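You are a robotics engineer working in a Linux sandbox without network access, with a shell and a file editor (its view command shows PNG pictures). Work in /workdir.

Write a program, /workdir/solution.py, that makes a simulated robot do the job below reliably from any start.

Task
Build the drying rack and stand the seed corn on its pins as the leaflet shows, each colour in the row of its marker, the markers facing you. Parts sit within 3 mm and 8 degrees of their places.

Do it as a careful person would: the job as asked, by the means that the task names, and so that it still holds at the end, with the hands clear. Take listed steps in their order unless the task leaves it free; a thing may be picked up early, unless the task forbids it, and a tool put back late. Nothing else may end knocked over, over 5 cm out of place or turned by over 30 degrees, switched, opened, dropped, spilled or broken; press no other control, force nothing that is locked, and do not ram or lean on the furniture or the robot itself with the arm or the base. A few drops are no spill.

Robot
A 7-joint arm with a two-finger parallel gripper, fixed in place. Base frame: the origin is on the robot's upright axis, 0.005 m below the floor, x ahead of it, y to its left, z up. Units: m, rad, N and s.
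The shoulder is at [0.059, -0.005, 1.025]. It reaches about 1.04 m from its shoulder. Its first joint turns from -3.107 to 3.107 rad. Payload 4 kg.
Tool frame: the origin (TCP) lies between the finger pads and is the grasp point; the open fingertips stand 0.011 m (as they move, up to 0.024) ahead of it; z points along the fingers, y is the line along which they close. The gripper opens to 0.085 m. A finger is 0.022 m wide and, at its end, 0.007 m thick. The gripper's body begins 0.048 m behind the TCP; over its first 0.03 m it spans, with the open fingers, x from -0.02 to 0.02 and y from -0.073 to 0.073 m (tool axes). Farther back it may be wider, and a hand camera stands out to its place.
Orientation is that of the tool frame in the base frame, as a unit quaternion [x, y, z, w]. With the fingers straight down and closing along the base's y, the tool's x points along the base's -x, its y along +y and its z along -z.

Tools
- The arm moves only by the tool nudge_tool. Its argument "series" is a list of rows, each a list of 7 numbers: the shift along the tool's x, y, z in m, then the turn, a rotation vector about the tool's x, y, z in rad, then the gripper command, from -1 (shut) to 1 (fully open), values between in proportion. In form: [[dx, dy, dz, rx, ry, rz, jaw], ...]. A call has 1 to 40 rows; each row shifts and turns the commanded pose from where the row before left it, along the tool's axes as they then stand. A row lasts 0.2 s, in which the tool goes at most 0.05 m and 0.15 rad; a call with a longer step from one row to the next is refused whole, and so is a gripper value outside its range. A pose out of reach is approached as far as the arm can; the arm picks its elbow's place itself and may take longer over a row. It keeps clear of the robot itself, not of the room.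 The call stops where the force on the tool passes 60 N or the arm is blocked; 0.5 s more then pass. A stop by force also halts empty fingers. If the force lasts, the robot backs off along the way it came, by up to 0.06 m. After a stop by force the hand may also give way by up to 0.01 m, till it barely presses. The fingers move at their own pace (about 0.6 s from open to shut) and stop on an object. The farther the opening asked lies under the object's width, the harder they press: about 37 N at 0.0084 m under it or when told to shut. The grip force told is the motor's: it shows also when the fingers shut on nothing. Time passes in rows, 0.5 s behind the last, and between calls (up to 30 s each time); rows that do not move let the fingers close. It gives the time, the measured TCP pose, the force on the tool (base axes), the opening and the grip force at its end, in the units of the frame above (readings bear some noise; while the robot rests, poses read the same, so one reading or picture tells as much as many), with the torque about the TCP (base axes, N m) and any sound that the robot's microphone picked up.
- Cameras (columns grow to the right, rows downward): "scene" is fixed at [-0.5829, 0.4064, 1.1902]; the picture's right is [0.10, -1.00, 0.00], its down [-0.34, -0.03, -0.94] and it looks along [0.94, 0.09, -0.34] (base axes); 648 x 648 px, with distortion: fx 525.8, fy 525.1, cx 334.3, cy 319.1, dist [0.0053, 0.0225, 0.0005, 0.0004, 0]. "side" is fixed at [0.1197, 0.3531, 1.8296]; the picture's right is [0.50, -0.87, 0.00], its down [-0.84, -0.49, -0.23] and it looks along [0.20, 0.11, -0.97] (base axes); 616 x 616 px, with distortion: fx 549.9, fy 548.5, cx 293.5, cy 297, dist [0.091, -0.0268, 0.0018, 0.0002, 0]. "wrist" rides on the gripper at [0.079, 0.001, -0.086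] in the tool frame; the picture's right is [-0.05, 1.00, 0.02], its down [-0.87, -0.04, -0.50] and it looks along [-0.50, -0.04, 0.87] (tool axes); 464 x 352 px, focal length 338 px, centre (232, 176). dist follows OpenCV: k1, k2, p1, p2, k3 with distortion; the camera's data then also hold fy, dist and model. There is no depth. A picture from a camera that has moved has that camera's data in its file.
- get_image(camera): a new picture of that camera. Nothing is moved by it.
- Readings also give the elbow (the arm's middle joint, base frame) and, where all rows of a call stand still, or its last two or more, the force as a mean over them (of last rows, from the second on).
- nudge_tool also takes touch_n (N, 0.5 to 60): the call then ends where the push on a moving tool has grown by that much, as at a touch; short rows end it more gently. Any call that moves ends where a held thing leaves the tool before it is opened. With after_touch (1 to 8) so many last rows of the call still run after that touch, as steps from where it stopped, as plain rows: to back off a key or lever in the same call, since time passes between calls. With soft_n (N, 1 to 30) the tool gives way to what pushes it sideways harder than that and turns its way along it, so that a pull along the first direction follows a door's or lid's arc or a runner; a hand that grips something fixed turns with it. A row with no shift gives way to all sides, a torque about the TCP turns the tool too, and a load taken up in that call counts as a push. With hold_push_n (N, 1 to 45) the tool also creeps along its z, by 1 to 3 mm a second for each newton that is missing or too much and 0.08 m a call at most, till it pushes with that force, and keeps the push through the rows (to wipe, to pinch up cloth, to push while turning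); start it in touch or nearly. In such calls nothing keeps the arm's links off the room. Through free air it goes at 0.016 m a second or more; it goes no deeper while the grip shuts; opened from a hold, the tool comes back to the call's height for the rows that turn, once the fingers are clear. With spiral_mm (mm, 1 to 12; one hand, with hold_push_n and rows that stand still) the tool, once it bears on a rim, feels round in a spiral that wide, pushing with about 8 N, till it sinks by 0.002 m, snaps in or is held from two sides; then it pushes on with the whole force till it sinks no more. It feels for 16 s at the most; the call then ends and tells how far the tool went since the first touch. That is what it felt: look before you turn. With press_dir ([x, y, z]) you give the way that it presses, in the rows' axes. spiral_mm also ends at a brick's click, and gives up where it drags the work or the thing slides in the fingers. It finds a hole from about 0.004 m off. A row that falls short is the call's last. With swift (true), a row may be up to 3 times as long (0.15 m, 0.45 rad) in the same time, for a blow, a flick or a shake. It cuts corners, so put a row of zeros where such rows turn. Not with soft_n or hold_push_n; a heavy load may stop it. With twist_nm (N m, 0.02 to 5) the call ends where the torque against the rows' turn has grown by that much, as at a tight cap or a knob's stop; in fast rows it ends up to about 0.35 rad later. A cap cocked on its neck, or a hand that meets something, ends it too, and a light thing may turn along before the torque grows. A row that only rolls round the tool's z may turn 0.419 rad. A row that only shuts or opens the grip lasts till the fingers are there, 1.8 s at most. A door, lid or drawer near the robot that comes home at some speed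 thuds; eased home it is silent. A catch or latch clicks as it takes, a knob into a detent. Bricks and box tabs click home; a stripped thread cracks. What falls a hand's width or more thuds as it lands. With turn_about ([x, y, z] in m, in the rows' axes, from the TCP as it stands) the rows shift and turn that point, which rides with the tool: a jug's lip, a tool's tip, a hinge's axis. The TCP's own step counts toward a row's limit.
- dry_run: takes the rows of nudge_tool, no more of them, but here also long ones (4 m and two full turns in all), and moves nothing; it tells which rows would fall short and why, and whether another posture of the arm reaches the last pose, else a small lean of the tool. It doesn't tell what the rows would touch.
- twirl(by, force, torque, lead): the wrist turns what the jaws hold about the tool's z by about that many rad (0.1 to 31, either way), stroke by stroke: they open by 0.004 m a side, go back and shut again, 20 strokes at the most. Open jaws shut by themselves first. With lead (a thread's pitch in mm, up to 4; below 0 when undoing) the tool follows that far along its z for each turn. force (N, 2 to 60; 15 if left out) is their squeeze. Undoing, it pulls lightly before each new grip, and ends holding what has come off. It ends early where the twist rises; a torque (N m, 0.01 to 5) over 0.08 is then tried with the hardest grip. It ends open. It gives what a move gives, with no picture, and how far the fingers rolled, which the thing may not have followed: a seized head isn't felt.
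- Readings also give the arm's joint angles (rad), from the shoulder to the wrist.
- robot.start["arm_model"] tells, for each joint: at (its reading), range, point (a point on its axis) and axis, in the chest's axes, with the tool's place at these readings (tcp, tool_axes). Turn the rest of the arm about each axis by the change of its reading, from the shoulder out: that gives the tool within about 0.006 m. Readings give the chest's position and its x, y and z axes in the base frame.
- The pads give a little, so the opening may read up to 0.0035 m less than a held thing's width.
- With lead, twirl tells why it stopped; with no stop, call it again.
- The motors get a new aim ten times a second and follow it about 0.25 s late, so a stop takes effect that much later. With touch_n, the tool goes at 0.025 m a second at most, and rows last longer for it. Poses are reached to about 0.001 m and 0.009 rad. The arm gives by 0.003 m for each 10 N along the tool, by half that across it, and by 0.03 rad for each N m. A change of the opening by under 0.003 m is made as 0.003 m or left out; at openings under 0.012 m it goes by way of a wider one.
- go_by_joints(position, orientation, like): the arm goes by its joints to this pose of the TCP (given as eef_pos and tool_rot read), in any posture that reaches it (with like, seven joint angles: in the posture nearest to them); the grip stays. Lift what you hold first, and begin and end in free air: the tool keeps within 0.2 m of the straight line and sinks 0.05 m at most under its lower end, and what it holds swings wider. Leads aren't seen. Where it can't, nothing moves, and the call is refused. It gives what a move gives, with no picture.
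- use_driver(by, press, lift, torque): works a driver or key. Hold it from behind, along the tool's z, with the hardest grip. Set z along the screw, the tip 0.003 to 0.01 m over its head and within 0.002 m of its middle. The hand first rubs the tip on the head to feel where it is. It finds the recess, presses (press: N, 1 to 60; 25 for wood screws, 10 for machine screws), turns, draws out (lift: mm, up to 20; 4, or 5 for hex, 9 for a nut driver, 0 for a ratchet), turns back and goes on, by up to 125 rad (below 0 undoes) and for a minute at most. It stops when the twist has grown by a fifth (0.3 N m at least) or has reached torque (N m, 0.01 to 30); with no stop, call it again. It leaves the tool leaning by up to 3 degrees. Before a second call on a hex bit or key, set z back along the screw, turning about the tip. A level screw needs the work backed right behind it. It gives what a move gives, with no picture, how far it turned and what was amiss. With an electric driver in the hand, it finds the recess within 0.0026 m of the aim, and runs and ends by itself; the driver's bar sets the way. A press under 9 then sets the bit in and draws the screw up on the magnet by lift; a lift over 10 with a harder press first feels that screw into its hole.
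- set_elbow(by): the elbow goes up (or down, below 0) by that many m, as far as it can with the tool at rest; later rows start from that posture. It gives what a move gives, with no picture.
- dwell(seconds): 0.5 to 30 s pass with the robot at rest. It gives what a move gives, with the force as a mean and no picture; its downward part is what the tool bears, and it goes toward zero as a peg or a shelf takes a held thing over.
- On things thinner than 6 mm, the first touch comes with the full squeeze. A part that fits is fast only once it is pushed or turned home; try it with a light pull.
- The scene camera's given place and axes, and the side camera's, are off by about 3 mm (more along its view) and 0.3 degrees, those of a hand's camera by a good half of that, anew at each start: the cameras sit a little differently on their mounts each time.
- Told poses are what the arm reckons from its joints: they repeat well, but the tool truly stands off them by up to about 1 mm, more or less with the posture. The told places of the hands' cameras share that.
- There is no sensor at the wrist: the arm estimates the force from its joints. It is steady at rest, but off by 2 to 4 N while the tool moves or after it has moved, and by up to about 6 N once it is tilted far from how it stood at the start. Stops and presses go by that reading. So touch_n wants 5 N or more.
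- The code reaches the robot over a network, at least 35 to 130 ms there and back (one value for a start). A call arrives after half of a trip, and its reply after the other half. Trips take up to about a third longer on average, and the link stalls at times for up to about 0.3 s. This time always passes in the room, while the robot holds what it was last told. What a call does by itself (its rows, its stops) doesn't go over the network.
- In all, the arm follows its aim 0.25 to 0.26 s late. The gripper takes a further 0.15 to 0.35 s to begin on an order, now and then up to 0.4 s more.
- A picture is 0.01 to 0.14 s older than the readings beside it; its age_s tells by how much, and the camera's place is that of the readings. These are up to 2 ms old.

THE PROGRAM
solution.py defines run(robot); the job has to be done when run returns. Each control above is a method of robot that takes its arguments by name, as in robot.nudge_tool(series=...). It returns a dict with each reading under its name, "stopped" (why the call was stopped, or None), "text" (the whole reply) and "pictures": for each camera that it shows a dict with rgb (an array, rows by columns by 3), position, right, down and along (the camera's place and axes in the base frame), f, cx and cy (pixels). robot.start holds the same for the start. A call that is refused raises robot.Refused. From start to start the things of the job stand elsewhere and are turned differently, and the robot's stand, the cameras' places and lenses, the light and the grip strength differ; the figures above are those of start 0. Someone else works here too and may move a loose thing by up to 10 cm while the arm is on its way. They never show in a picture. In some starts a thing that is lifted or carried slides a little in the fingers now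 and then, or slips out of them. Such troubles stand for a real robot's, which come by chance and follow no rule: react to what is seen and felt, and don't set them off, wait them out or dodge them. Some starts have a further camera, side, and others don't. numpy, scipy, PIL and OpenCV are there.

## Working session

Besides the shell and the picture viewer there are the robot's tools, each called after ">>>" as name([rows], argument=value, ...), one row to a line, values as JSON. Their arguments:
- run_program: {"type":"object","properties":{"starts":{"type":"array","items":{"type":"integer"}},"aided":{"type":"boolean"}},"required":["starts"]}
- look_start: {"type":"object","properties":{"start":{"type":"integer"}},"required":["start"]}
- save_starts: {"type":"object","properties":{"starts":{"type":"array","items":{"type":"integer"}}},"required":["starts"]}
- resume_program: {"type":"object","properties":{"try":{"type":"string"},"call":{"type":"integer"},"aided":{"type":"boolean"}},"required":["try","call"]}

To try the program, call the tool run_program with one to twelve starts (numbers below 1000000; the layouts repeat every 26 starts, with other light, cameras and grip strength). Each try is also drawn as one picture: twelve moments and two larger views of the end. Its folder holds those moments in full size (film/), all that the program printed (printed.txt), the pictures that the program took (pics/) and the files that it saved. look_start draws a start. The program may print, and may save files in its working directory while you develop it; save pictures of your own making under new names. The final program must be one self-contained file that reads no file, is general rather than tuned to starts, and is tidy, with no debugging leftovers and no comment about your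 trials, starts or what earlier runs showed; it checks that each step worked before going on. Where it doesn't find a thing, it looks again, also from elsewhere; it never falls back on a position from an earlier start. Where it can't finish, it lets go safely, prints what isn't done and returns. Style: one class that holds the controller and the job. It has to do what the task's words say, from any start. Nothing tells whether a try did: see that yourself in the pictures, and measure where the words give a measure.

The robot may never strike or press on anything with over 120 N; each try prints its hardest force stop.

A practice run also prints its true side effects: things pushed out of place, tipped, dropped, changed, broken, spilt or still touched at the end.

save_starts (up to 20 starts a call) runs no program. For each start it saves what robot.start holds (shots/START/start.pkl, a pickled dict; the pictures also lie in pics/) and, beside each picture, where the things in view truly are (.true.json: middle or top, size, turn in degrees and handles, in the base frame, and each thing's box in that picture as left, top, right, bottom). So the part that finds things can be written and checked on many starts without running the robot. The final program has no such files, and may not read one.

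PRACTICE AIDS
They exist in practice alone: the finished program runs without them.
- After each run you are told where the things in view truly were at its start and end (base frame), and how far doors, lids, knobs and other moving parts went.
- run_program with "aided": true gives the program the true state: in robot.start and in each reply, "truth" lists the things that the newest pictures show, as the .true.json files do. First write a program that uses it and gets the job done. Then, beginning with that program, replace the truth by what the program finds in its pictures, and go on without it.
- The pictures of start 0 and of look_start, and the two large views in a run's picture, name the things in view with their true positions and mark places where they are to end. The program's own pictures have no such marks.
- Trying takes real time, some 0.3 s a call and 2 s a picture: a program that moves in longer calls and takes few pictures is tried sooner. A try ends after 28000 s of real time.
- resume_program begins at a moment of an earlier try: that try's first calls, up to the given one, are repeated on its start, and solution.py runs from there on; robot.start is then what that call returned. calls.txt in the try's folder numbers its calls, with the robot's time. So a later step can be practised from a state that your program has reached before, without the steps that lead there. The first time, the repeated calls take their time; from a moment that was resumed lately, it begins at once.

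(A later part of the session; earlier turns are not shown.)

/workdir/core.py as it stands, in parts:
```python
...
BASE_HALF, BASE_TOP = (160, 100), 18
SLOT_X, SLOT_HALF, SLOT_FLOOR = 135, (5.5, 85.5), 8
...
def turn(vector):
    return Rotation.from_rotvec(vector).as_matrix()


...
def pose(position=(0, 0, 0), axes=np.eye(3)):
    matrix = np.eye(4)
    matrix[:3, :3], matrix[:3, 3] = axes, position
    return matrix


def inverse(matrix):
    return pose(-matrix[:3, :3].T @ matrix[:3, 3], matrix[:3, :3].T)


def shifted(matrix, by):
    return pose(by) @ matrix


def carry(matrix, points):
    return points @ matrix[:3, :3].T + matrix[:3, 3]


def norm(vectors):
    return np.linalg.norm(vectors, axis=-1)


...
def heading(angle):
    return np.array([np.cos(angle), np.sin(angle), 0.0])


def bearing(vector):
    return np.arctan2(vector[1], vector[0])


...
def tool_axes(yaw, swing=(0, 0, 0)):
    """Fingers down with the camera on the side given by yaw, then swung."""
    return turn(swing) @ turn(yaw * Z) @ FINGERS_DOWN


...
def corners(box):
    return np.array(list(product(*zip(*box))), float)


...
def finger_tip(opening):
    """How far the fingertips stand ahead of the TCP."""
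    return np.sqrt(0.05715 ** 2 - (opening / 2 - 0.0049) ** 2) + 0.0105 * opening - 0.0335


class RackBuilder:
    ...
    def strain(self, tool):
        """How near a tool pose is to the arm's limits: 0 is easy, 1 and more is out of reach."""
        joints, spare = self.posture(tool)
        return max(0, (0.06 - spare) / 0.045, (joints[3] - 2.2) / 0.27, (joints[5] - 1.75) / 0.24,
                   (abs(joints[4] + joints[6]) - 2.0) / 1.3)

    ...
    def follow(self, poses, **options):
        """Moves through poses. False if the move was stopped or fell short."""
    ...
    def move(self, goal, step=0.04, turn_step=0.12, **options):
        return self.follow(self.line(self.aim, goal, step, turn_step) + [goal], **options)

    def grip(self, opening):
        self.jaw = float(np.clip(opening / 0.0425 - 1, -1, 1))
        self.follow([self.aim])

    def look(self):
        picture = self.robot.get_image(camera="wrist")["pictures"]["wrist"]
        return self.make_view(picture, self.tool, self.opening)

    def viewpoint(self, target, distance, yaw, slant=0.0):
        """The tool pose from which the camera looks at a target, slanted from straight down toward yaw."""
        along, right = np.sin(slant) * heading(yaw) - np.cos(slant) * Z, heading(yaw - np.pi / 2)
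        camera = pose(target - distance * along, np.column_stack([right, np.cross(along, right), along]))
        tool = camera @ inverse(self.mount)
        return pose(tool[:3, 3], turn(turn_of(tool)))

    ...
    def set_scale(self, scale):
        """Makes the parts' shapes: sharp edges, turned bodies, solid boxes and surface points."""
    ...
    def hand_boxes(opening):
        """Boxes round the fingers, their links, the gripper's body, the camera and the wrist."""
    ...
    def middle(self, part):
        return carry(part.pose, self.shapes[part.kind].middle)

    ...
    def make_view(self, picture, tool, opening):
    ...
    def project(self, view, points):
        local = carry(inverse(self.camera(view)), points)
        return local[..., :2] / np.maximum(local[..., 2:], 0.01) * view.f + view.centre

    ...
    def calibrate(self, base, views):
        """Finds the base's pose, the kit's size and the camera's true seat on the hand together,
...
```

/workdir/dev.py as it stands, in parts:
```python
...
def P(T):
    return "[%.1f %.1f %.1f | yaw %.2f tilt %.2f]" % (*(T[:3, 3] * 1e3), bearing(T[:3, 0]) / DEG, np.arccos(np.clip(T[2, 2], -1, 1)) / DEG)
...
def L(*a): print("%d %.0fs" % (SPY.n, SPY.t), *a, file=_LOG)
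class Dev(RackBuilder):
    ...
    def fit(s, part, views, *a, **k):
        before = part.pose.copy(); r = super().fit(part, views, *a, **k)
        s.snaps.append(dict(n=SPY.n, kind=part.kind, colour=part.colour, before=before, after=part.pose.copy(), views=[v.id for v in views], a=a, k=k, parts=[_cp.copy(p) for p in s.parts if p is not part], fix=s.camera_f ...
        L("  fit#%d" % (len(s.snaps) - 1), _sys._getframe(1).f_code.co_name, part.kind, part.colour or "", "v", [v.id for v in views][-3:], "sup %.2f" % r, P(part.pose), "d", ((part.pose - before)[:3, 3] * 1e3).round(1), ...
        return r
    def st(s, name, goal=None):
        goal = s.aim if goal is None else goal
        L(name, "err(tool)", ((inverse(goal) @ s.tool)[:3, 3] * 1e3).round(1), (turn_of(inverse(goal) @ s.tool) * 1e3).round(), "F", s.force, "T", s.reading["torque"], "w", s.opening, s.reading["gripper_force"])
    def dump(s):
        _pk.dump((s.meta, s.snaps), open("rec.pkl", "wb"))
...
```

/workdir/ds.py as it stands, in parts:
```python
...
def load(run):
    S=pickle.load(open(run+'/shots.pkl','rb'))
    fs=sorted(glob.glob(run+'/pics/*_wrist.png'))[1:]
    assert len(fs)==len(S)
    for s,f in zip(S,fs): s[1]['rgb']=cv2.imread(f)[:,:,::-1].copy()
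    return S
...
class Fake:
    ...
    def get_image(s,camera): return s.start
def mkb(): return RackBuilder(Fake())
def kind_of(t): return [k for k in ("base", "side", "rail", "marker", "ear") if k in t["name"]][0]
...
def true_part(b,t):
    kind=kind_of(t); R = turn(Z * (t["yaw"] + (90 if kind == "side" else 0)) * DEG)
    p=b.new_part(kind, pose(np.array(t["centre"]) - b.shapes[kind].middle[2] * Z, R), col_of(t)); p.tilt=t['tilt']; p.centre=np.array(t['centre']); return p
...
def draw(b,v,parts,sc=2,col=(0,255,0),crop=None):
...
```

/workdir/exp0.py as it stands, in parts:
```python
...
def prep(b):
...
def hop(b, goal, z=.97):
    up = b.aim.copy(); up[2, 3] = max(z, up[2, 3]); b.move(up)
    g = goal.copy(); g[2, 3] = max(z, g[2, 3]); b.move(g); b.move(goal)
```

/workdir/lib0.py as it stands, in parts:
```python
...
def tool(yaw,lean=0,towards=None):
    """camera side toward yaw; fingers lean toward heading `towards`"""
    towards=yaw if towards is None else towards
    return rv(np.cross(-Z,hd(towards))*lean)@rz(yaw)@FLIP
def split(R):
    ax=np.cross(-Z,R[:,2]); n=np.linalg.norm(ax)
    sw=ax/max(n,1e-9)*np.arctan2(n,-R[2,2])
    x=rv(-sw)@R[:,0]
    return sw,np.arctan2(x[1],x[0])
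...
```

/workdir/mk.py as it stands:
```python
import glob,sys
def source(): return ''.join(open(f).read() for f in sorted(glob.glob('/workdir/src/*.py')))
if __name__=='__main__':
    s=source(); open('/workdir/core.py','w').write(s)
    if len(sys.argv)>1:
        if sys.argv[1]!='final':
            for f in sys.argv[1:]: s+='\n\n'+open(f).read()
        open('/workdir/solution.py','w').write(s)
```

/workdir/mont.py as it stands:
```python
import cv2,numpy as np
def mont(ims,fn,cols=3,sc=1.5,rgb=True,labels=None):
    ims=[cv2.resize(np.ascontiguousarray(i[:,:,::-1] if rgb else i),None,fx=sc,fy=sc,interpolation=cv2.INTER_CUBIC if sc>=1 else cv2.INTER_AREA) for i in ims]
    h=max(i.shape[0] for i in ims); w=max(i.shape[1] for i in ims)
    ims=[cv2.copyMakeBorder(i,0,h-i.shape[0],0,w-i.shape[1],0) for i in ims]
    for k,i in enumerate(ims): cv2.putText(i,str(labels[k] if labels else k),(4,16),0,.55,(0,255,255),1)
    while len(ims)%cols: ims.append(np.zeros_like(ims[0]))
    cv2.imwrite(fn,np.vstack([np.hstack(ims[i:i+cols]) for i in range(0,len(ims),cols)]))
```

View /workdir/v/a.png

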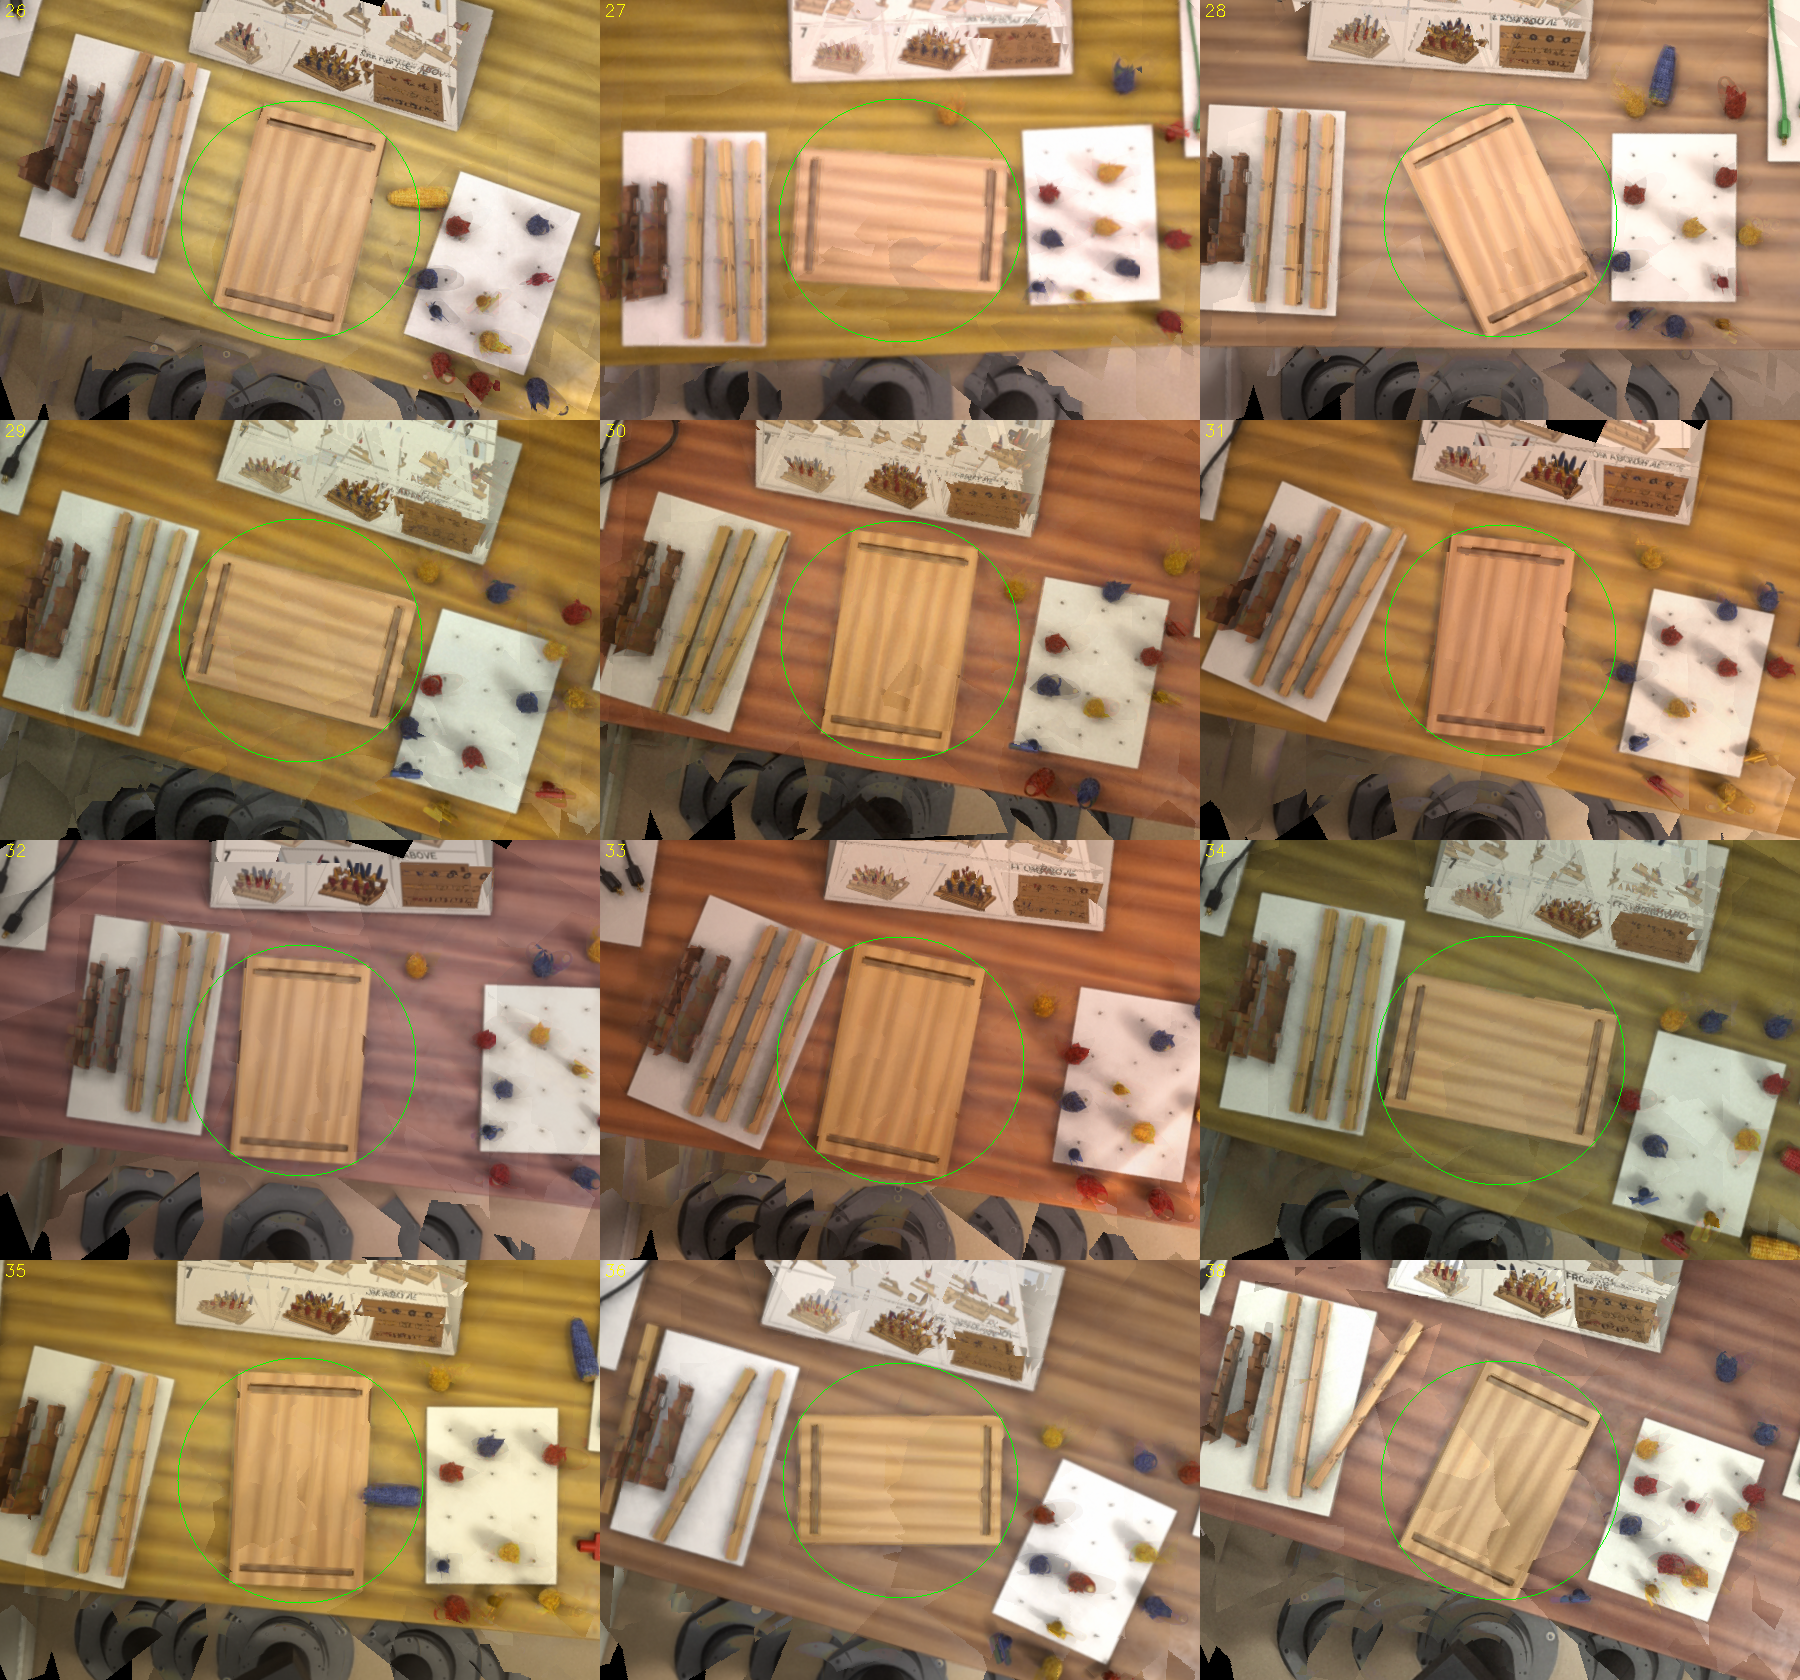

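```bash
cd /workdir; cat > exp.py <<'E'
def settle(b, goal):
    for _ in range(2):
        b.follow([goal @ inverse(b.tool) @ b.aim])
def main(b):
    base, B, az = prep(b); mm = b.mm
    sc = b.robot.start["pictures"]["scene"]; C = np.array(sc["position"]); al = np.array(sc["along"])
    out = []
    p = C + .55 * al; p[2] = 1.0
    for k, y in enumerate((0, np.pi / 2)):
        b.grip(.03)
        hop(b, pose(p, tool_axes(bearing(al) + np.pi / 2 + y)), 1.0)
        out.append((b.robot.get_image(camera="scene")["pictures"]["scene"], b.tool, b.opening))
    _pk.dump(out, open("hand.pkl", "wb"))
    b.grip(.085)
    hop(b, b.viewpoint(B, .4, az), 1.0)
    near = {k: min((p for p in b.parts if p.kind == k), key=lambda p: norm(p.pose[:2, 3] - B[:2])) for k in ("marker", "ear")}
    for k, p in near.items():
        for y, sl in ((-1.5, .75), (-.8, .75), (0, .6), (0, 0)):
            g = b.viewpoint(b.middle(p), .25, az + y, sl); L(k, b.strain(g), g[2, 3]); b.move(g); v = b.look(); L("view", v.id)
    hop(b, b.viewpoint(B, .4, az), 1.0)
    if base.pose[:3, 0] @ heading(az) > 0: base.pose = base.pose @ pose(axes=turn(np.pi * Z))
    rim = (BASE_HALF[0] - SLOT_X - SLOT_HALF[0]) * mm
    b.grip(rim + 11 * mm - .0072); b.follow([b.aim] * 3); L("open", b.opening, rim)
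    g = pose((SLOT_X * mm + .0036 + b.opening / 2, 0, BASE_TOP * mm - .007 + finger_tip(b.opening)), tool_axes(np.pi / 2))
    G = base.pose @ g
    hop(b, shifted(G, .015 * Z), .95); settle(b, shifted(G, .015 * Z)); b.st("above"); b.look()
    b.move(shifted(b.aim, -.015 * Z), step=.003, touch_n=10); b.st("in", G); b.look()
    b.grip(0); b.follow([b.aim] * 3); b.st("shut", G)
    b.move(shifted(b.aim, .004 * Z), step=.002); b.follow([b.aim] * 3); b.st("lift")
    B0 = base.pose.copy(); A0 = b.aim.copy(); c = B0[:3, 3]
    sh = .015 * heading(az + np.pi / 2)
    def M(t): return pose(c + min(1, 2 * t) * sh, turn(t * np.pi / 2 * Z)) @ pose(-c)
    for k in range(6):
        b.follow([M((k + j / 10) / 6) @ A0 for j in range(1, 11)]); b.st("turn")
        base.pose = M((k + 1) / 6) @ inverse(M(k / 6)) @ base.pose
        b.fit(base, [b.look()], (2, 2, 2), (.1, 1, 4), axes=base.pose[:3, :3], pivot=b.tool[:3, 3]); L("want", P(M((k + 1) / 6) @ B0))
    b.move(shifted(b.aim, -.004 * Z), step=.002); b.grip(rim + .003); b.follow([b.aim] * 3); b.st("rel")
    b.move(shifted(b.aim, .1 * Z)); b.move(b.viewpoint(B, .4, az)); b.fit(base, [b.look()], (5, 5, 3), (.1, 1, 3))
E
python3 mk.py dev.py exp0.py exp.py
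```

```text
(no output)
```

>>> run_program(starts=[31,4], aided=true)

```text
start 31: the program ran to its end; ended at 94 s after 53 calls; force stops 0; side effects: none; picture: runs/007_start31/film.png
truly, at the start (base frame, m): drying rack base middle [0.262, 0.541, 0.741], turned 63.0 degrees; stepped side middle [-0.052, 0.755, 0.781], turned 136.0 degrees; stepped side middle [-0.024, 0.727, 0.781], turned 136.0 degrees; pin rail middle [-0.001, 0.707, 0.759], turned -135.0 degrees; red name marker middle [0.408, 0.261, 0.756], turned -54.0 degrees; red corn ear middle [0.635, 0.357, 0.777], turned 65.0 degrees; red corn ear middle [0.501, 0.456, 0.784], turned -98.0 degrees; red corn ear middle [0.564, 0.384, 0.784], turned -101.0 degrees; pin rail middle [0.033, 0.675, 0.759], turned -137.0 degrees; yellow name marker middle [0.559, 0.248, 0.756], turned -5.0 degrees; yellow corn ear middle [0.516, 0.575, 0.777], turned -93.0 degrees; yellow corn ear middle [0.474, 0.354, 0.784], turned 138.0 degrees; yellow corn ear middle [0.501, 0.21, 0.777], turned 78.0 degrees; pin rail middle [0.07, 0.655, 0.759], turned -140.0 degrees; blue name marker middle [0.398, 0.33, 0.764], turned 10.0 degrees; blue corn ear middle [0.593, 0.461, 0.784], turned -170.0 degrees
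truly, at the end (base frame, m): drying rack base middle [0.262, 0.541, 0.741], turned 63.0 degrees; stepped side middle [-0.052, 0.755, 0.781], turned 136.0 degrees; stepped side middle [-0.024, 0.727, 0.781], turned 136.0 degrees; pin rail middle [-0.001, 0.707, 0.759], turned -135.0 degrees; red name marker middle [0.408, 0.261, 0.756], turned -54.0 degrees; red corn ear middle [0.635, 0.357, 0.777], turned 65.0 degrees; red corn ear middle [0.501, 0.456, 0.784], turned -98.0 degrees; red corn ear middle [0.564, 0.384, 0.784], turned -101.0 degrees; pin rail middle [0.033, 0.675, 0.759], turned -137.0 degrees; yellow name marker middle [0.559, 0.248, 0.756], turned -5.0 degrees; yellow corn ear middle [0.516, 0.575, 0.777], turned -93.0 degrees; yellow corn ear middle [0.474, 0.354, 0.784], turned 138.0 degrees; yellow corn ear middle [0.501, 0.21, 0.777], turned 78.0 degrees; pin rail middle [0.07, 0.655, 0.759], turned -140.0 degrees; blue name marker middle [0.398, 0.33, 0.764], turned 10.0 degrees; blue corn ear middle [0.593, 0.461, 0.784], turned -170.0 degrees
   self.note(self.robot.nudge_tool(series=self.rows(some), **options))
              ~~~~~~~~~~~~~~~~~~~~~^^^^^^^^^^^^^^^^^^^^^^^^^^^^^^^^^^^
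  File "solution.py", line 522, in f
    o = getattr(s._r, name)(**k); s.n += 1; s.t = o.get("time", s.t)
           ~~~~~~~~~~~~^^
Refused: row 1 steps farther than a row can; nothing moved

start 4: the program ran to its end; ended at 130 s after 79 calls; force stops 0; side effects: none; picture: runs/007_start4/film.png
truly, at the start (base frame, m): drying rack base middle [0.383, 0.358, 0.752], turned -141.0 degrees; stepped side middle [0.14, 0.671, 0.793], turned 121.0 degrees; stepped side middle [0.161, 0.635, 0.793], turned 121.0 degrees; pin rail middle [0.178, 0.587, 0.77], turned -152.0 degrees; red name marker middle [0.697, 0.096, 0.768], turned -88.0 degrees; red corn ear middle [0.644, 0.091, 0.796], turned -178.0 degrees; red corn ear middle [0.552, 0.199, 0.796], turned -72.0 degrees; red corn ear middle [0.408, 0.061, 0.789], turned -124.0 degrees; pin rail middle [0.199, 0.562, 0.77], turned -153.0 degrees; yellow name marker middle [0.618, 0.032, 0.768], turned 112.0 degrees; yellow corn ear middle [0.561, 0.298, 0.789], turned -68.0 degrees; yellow corn ear middle [0.533, 0.089, 0.796], turned 100.0 degrees; yellow corn ear middle [0.764, 0.167, 0.789], turned 128.0 degrees; pin rail middle [0.23, 0.533, 0.77], turned -156.0 degrees; blue name marker middle [0.427, 0.11, 0.775], turned 129.0 degrees; blue corn ear middle [0.666, 0.2, 0.796], turned 46.0 degrees
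truly, at the end (base frame, m): drying rack base middle [0.394, 0.379, 0.752], turned -61.0 degrees; stepped side middle [0.14, 0.671, 0.793], turned 121.0 degrees; stepped side middle [0.161, 0.635, 0.793], turned 121.0 degrees; pin rail middle [0.178, 0.587, 0.77], turned -152.0 degrees; red name marker middle [0.697, 0.096, 0.768], turned -88.0 degrees; red corn ear middle [0.644, 0.091, 0.796], turned -178.0 degrees; red corn ear middle [0.552, 0.199, 0.796], turned -72.0 degrees; red corn ear middle [0.408, 0.061, 0.789], turned -124.0 degrees; pin rail middle [0.199, 0.562, 0.77], turned -153.0 degrees; yellow name marker middle [0.618, 0.032, 0.768], turned 112.0 degrees; yellow corn ear middle [0.565, 0.301, 0.789], turned -72.0 degrees; yellow corn ear middle [0.533, 0.089, 0.796], turned 100.0 degrees; yellow corn ear middle [0.764, 0.167, 0.789], turned 128.0 degrees; pin rail middle [0.23, 0.533, 0.77], turned -156.0 degrees; blue name marker middle [0.427, 0.11, 0.775], turned 129.0 degrees; blue corn ear middle [0.666, 0.2, 0.796], turned 46.0 degrees
```

```bash
cd /workdir; for d in runs/007*; do echo $d; tail -n +7 $d/log.txt | cut -c1-200; done
```

```text
runs/007_start31
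13 24s cal 0.9170418764438933 0.9289877759844578 [ 2.76  1.49 -0.94] [262.9 541.0 732.1 | yaw 62.66 tilt 0.00] TRUE d[ 0.9 -0.  -0.5] yaw 63.0 tilt 0
28 54s marker 0 0.8370079978287343
30 60s view 7
30 60s marker 2.1117161228484336 0.8370079978287343
31 62s    >> nudge_tool {} out of reach, approached as far as the arm can: row 6 (row 6: the arm would meet the robot's body; short by 0.003 m and 0.035 rad)
32 62s view 8
32 62s marker 1.5662193972523877 0.8558192526589424
33 63s    >> nudge_tool {} out of reach, approached as far as the arm can: row 1 (row 1: the arm would meet the robot's body; short by 0.004 m and 0.035 rad)
34 63s view 9
34 63s marker 0 0.9069685700000001
36 68s view 10
36 68s ear 0 0.8570229978287343
38 74s view 11
38 74s ear 0.6169259299418743 0.8570229978287343
40 78s view 12
40 78s ear 0.1580268314244079 0.8758342526589424
42 81s view 13
42 81s ear 0 0.9269835700000002
44 83s view 14
49 90s open 0.0207 0.018115261631696928
51 93s    >> nudge_tool {} out of reach, approached as far as the arm can: row 4 (row 4: the arm would meet the robot's body; short by 0.007 m and 0.105 rad)
52 94s    >> nudge_tool {} out of reach, approached as far as the arm can: row 1 (row 1: the arm would meet the robot's body; short by 0.017 m and 0.105 rad)
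52 94s Traceback (most recent call last):
  File "solution.py", line 555, in run
    try: main(b)
         ~~~~^^^
  File "solution.py", line 608, in main
    hop(b, shifted(G, .015 * Z), .95); settle(b, shifted(G, .015 * Z)); b.st("above"); b.look()
                                       ~~~~~~^^^^^^^^^^^^^^^^^^^^^^^^^
  File "solution.py", line 585, in settle
    b.follow([goal @ inverse(b.tool) @ b.aim])
    ~~~~~~~~^^^^^^^^^^^^^^^^^^^^^^^^^^^^^^^^^^
  File "solution.py", line 221, in follow
    self.note(self.robot.nudge_tool(series=self.rows(some), **options))
              ~~~~~~~~~~~~~~~~~~~~~^^^^^^^^^^^^^^^^^^^^^^^^^^^^^^^^^^^
  File "solution.py", line 522, in f
    o = getattr(s._r, name)(**k); s.n += 1; s.t = o.get("time", s.t)
           ~~~~~~~~~~~~^^
Refused: row 1 steps farther than a row can; nothing moved

52 94s real 70 cpu 0
runs/007_start4
13 28s cal 0.9164613887054648 0.958341121567761 [ 2.1  -1.2   3.12] [382.8 358.4 742.6 | yaw -140.94 tilt 0.00] TRUE d[-0.2  0.4 -0.8] yaw -141.0 tilt 0
28 60s marker 0.06404885624656063 0.8571311046914082
30 66s view 7
30 66s marker 2.817843729507643 0.8571311046914082
31 68s    >> nudge_tool {} out of reach, approached as far as the arm can: row 5 (row 5: the arm would meet the robot's body; short by 0.005 m and 0.035 rad)
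32 68s view 8
32 68s marker 1.7220773806478396 0.8738614916265587
33 69s    >> nudge_tool {} out of reach, approached as far as the arm can: row 1 (row 1: the arm would meet the robot's body; short by 0.003 m and 0.035 rad)
34 69s view 9
34 69s marker 0.5736772480263053 0.9156260799999999
35 71s    >> nudge_tool {} out of reach, approached as far as the arm can: row 4 (row 4: joint 4, 7 at its end (1 is at the shoulder); short by 0.004 m and 0.035 rad)
36 71s view 10
36 71s ear 0 0.8711761046914082
38 74s view 11
38 74s ear 0.5017325528365103 0.8711761046914082
40 77s view 12
40 77s ear 1.1838268818725155 0.8879064916265587
41 79s    >> nudge_tool {} out of reach, approached as far as the arm can: row 6 (row 6: joint 4 at its end (1 is at the shoulder); short by 0.004 m and 0.035 rad)
42 79s view 13
42 79s ear 0 0.9296710799999998
44 83s view 14
49 90s open 0.022 0.01868765187057134
54 98s above err(tool) [ 0.5 -0.7  0.8] [ 2. -1. -3.] F [ 1.3  0.2 -0.2] T [0.1, 0.34, 0.06] w 0.022 0.1
56 100s in err(tool) [ 0.   0.6 -2.2] [-2.  1. -6.] F [ 0. -1.  7.] T [0.3, 0.02, 0.1] w 0.022 0.0
59 103s shut err(tool) [-0.1 -0.6 -2. ] [ 4.  0. -0.] F [2.5 0.7 6.7] T [0.02, 0.01, 0.01] w 0.0187 20.7
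61 106s lift err(tool) [ 0.3 -0.4  2.9] [9. 0. 1.] F [ 1.2 -0.5 -4.6] T [0.09, 0.07, -0.17] w 0.0187 21.2
62 108s turn err(tool) [ 0.5 -0.6  2. ] [ 8.  3. 13.] F [-0.8  1.  -2. ] T [-0.34, -0.17, -0.6] w 0.0205 21.0
63 108s   fit#0 main base  v [17] sup 0.93 [388.5 353.9 745.9 | yaw -130.79 tilt 0.09] d [ 9.4 -7.8  3.3] [-0.1  0.  -4.9] TRUE d[0.5 0.9 2.5] yaw -131.0 tilt 0
63 108s want [379.1 361.7 742.6 | yaw -125.94 tilt 0.00]
64 111s turn err(tool) [ 1.6 -0.4  1.7] [ 6.  3. 18.] F [ 0.4  0.1 -4.1] T [-0.09, 0.08, -0.55] w 0.022 21.3
65 111s   fit#1 main base  v [18] sup 0.94 [396.0 354.8 748.6 | yaw -120.13 tilt 2.10] d [ 9.5 -5.2  2.7] [ 2.  -1.  -4.3] TRUE d[-1.1  0.5  5.3] yaw -120.0 tilt 0
65 111s want [375.4 365.1 742.6 | yaw -110.94 tilt 0.00]
66 114s turn err(tool) [ 1.5 -0.8  1.4] [ 5.  1. 22.] F [ 2.  -1.8 -1.4] T [0.3, 0.13, -0.7] w 0.0225 20.8
67 114s   fit#2 main base  v [19] sup 0.94 [397.3 363.9 749.9 | yaw -106.28 tilt 2.56] d [3.  0.1 1.2] [ 0.4 -0.1 -1.2] TRUE d[-0.8  0.5  6.5] yaw -106.0 tilt 0
67 114s want [371.6 368.4 742.6 | yaw -95.94 tilt 0.00]
68 117s turn err(tool) [1.5 0.3 1.6] [ 1.  2. 21.] F [ 2.4 -0.7 -2.3] T [0.19, -0.08, -0.57] w 0.0225 20.5
69 117s   fit#3 main base  v [20] sup 0.94 [397.5 369.2 750.3 | yaw -91.26 tilt 2.66] d [-0.1 -1.5  0.5] [ 0.1 -0.   0. ] TRUE d[-0.5  0.8  7. ] yaw -91.0 tilt 0
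69 117s want [371.6 368.4 742.6 | yaw -80.94 tilt 0.00]
70 119s turn err(tool) [0.8 0.4 1.6] [ 1.  2. 23.] F [ 0.1 -0.7 -4.6] T [0.1, -0.45, -0.57] w 0.0225 21.5
71 119s   fit#4 main base  v [21] sup 0.94 [396.2 375.8 750.6 | yaw -76.15 tilt 2.81] d [-0.2 -0.1  0.3] [0.1 0.  0.1] TRUE d[-0.7  0.3  7.3] yaw -76.0 tilt 0
71 119s want [371.6 368.4 742.6 | yaw -65.94 tilt 0.00]
72 122s turn err(tool) [0.8 1.  1.3] [-2.  2. 21.] F [ 1.2 -1.8  0.8] T [0.22, 0.15, -0.53] w 0.0225 20.8
73 122s   fit#5 main base  v [22] sup 0.94 [393.5 381.2 750.5 | yaw -61.04 tilt 2.90] d [ 0.1 -0.7 -0.1] [0.1 0.  0.1] TRUE d[-1.3 -0.2  7.1] yaw -61.0 tilt 0
73 122s want [371.6 368.4 742.6 | yaw -50.94 tilt 0.00]
76 127s rel err(tool) [ 0.7 -0.3 -3.1] [-4.  1. 21.] F [-0.3  0.2  3.1] T [-0.05, 0.43, -0.06] w 0.0225 1.4
79 130s   fit#6 main base  v [23] sup 0.91 [394.1 377.9 741.7 | yaw -60.74 tilt 2.21] d [ 0.6 -3.3 -8.8] [-0.3 -1.1  0.3] TRUE d[ 0.2 -1.4 -1.6] yaw -61.0 tilt 0
79 130s real 113 cpu 1
```

View /workdir/runs/007_start31/film.png

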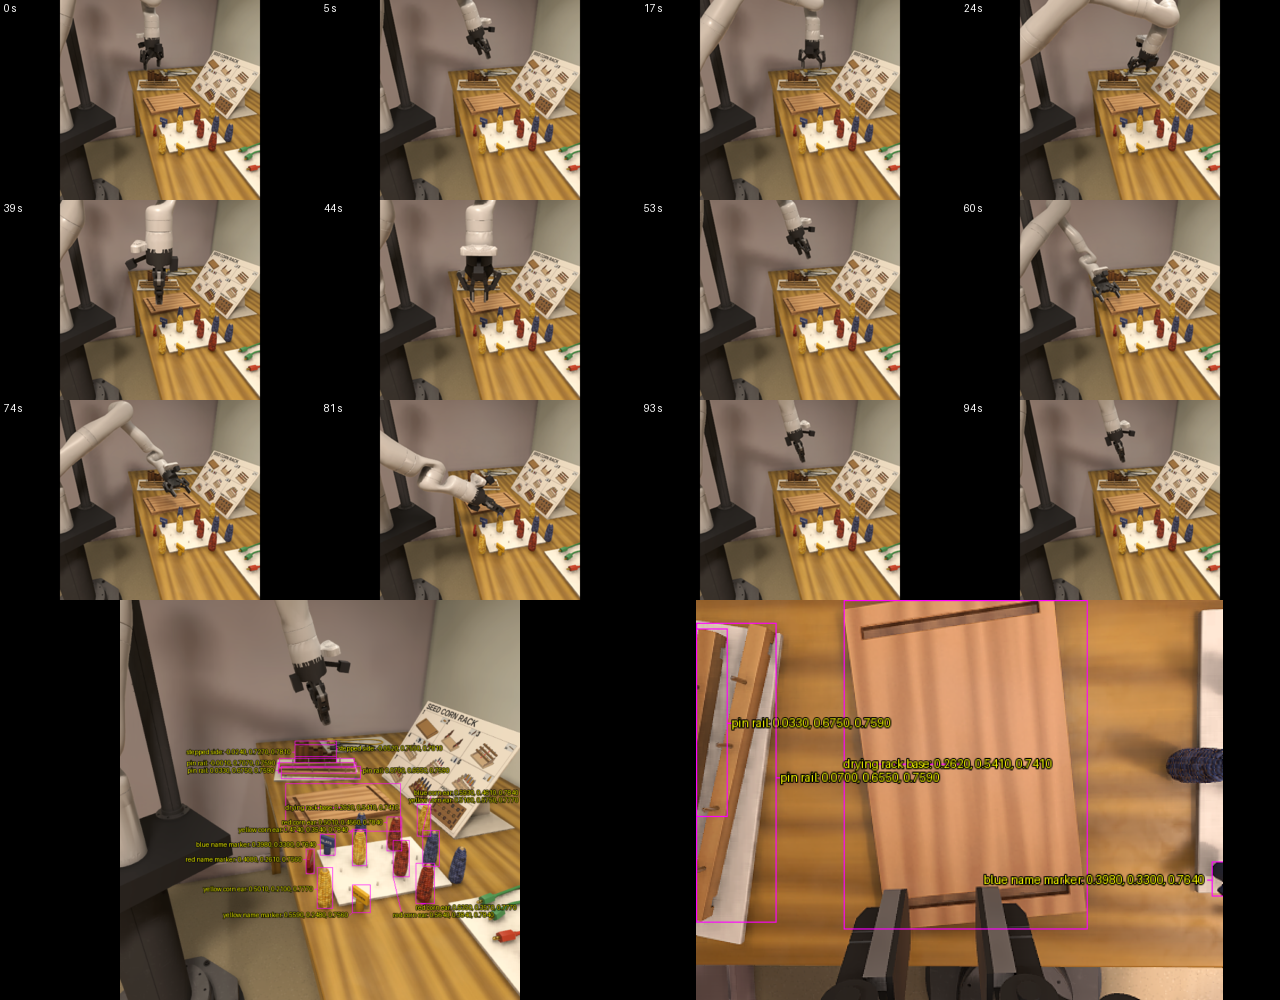

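```bash
cd /workdir; export OMP_NUM_THREADS=1; cat >> ds.py <<'E'
def rec(run):
    meta,snaps=pickle.load(open(run+'/rec.pkl','rb')); b=mkb()
    fs=sorted(glob.glob(run+'/pics/*_wrist.png'),key=lambda f:int(os.path.basename(f).split('_')[0]))[-len(meta):]
    class Vs(dict):
        def __missing__(s,i):
            p,tool,op,truth,n=meta[i]; p=dict(p,rgb=cv2.imread(fs[i])[:,:,::-1]); v=b.make_view(p,tool,op); v.id=i; v.truth=truth; v.n=n; v.raw=p['rgb']; s[i]=v; return v
    V=Vs(); V.count=len(meta); b.mount=inverse(V[0].tool)@V[0].told
    if snaps: b.camera_fix=snaps[-1]['fix']; b.set_scale(snaps[-1]['scale'])
    return b,V,snaps
E
cat > t.py <<'E'
from ds import *
b,V,S=rec('runs/007_start4'); b2,V2,_=rec('runs/007_start31')
ims=[V[i].raw for i in (7,10,11,12,15,16,22,23)]+[V2[i].raw for i in (7,9,11,12)]
for r in ('runs/007_start4','runs/007_start31'):
  for p,tool,op in pickle.load(open(r+'/hand.pkl','rb')):
    C=pose(p['position'],np.column_stack([p[k] for k in('right','down','along')]))
    def pr(x):
        l=carry(inverse(C),x); return cv2.projectPoints(l,np.zeros(3),np.zeros(3),np.array([[p['f'],0,p['cx']],[0,p['fy'],p['cy']],[0,0,1]]),np.array(p['dist'],float))[0][:,0]
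    im=cv2.resize(np.array(p['rgb']),None,fx=1.5,fy=1.5)
    for box in b.hand_boxes(op):
        cv2.polylines(im,[cv2.convexHull((pr(carry(tool,corners(box)))*1.5).astype('i4'))],True,(0,255,0))
    c=pr(carry(tool,np.array([[0,0,-.08]])))[0]*1.5
    ims.append(cv2.getRectSubPix(im,(464,352),tuple(map(float,c))))
mont(ims,'v/a.png',4,1)
E
python3 t.py
```

```text
(no output)
```

View /workdir/v/a.png

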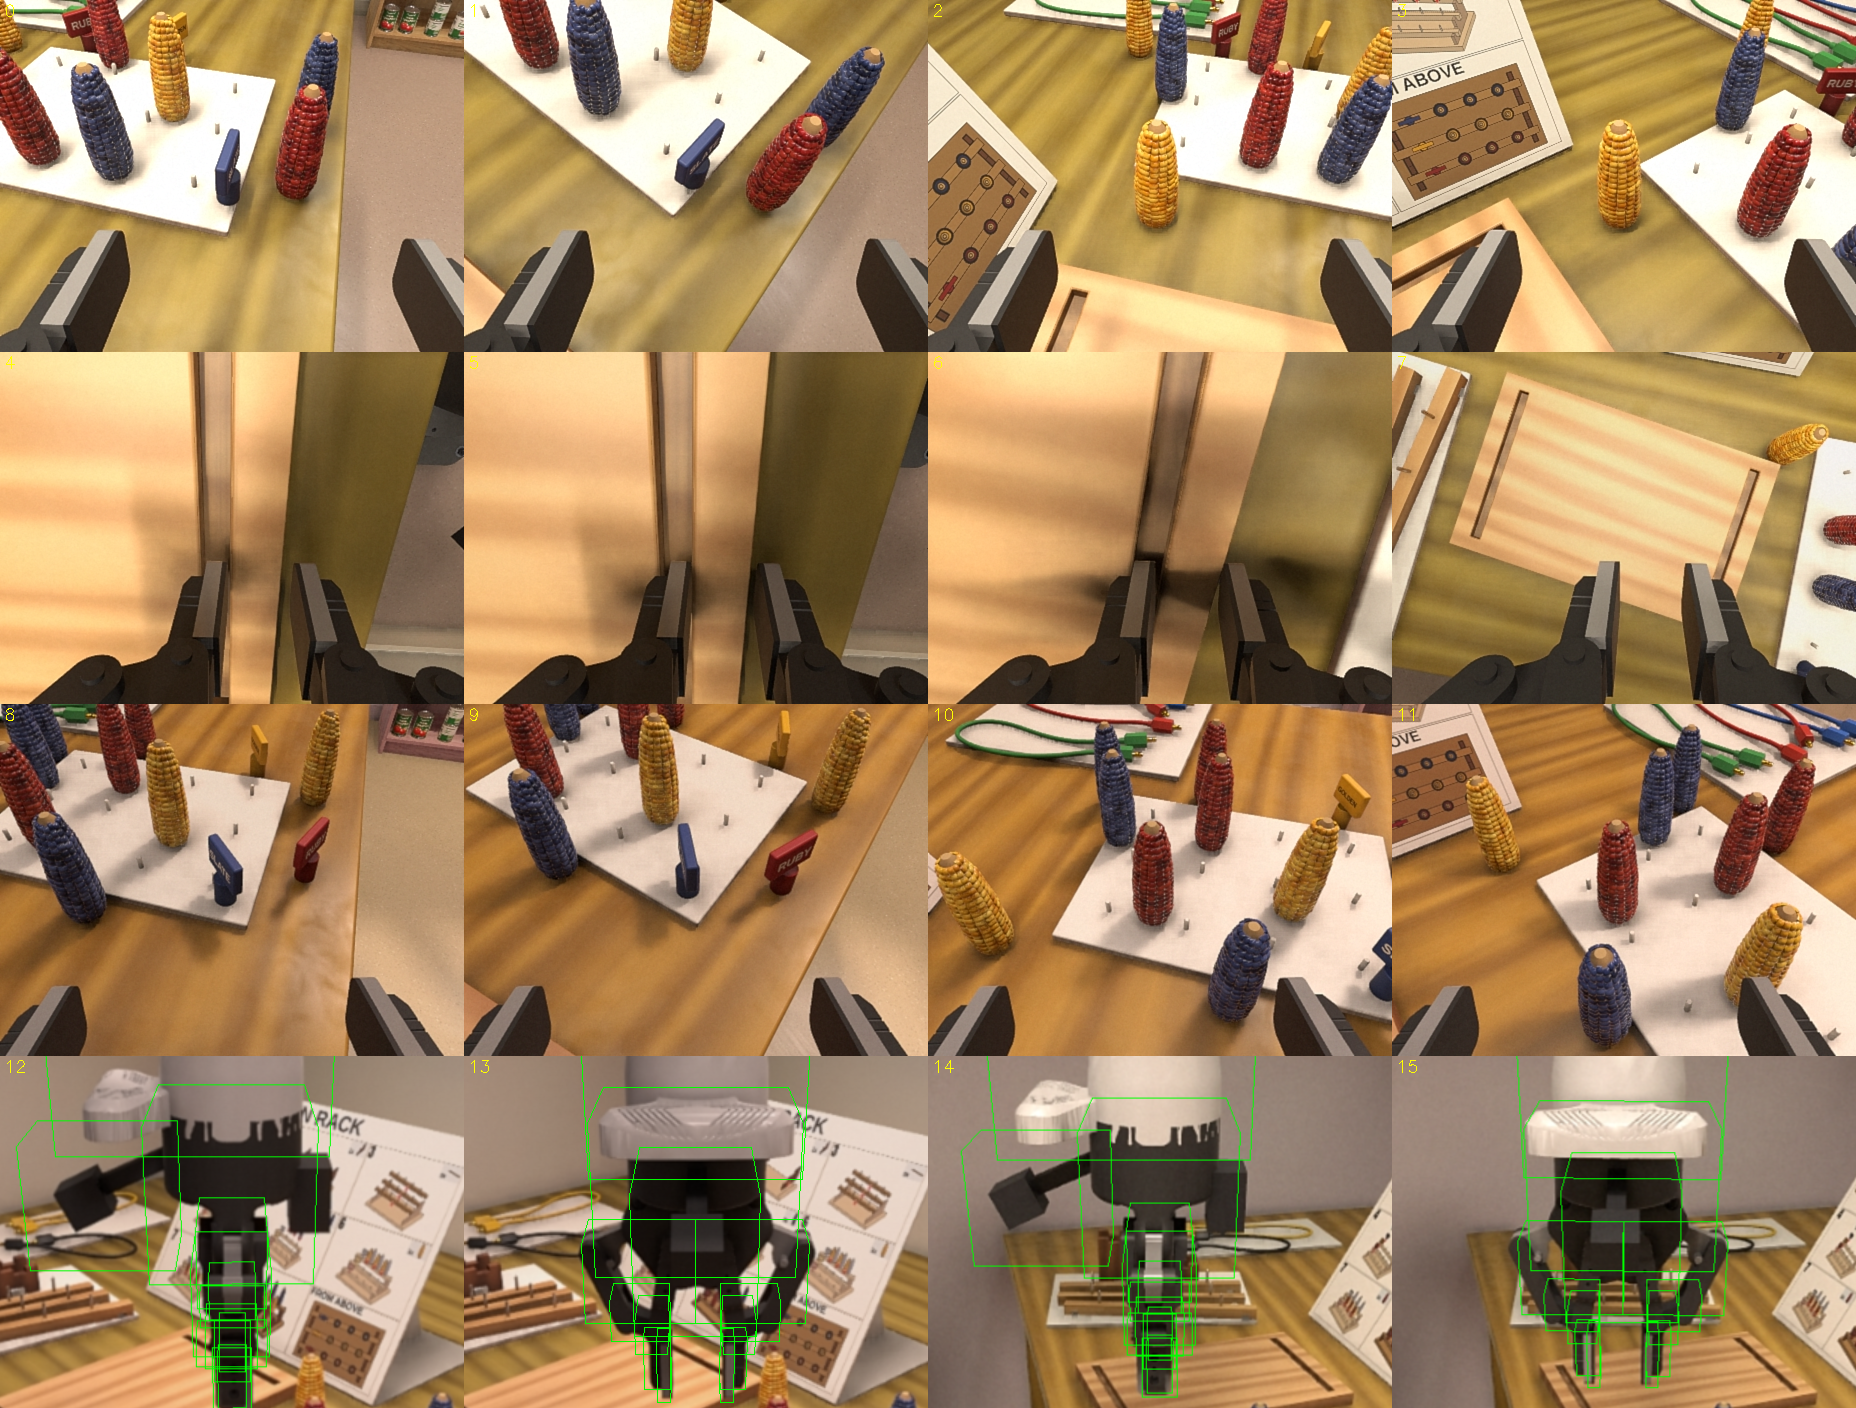

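```bash
cd /workdir; export OMP_NUM_THREADS=1
cat > t.py <<'E'
from ds import *
ims=[]
for r,ids in (('runs/007_start4',(7,10,11,12,14)),('runs/007_start31',(7,9,10,11,12))):
    b,V,S=rec(r); T=V[1].truth; b.set_scale(T[0]['size'][0]/.32); b.camera_fix=np.eye(4); base=true_part(b,T[0]); b.calibrate(base,[V[i] for i in range(1,7)])
    for i in ids:
        v=V[i]; P=[true_part(b,t) for t in v.truth if kind_of(t) in('ear','marker')]
        P.sort(key=lambda p:norm(b.project(v,b.middle(p))-v.centre)-(60 if p.kind=='marker' else 0))
        for p in P[:2]: ims.append(draw(b,v,[p],3 if p.kind=='ear' else 4,crop=380))
mont(ims,'v/a.png',5,1)
E
python3 t.py
```

```text
(no output)
```

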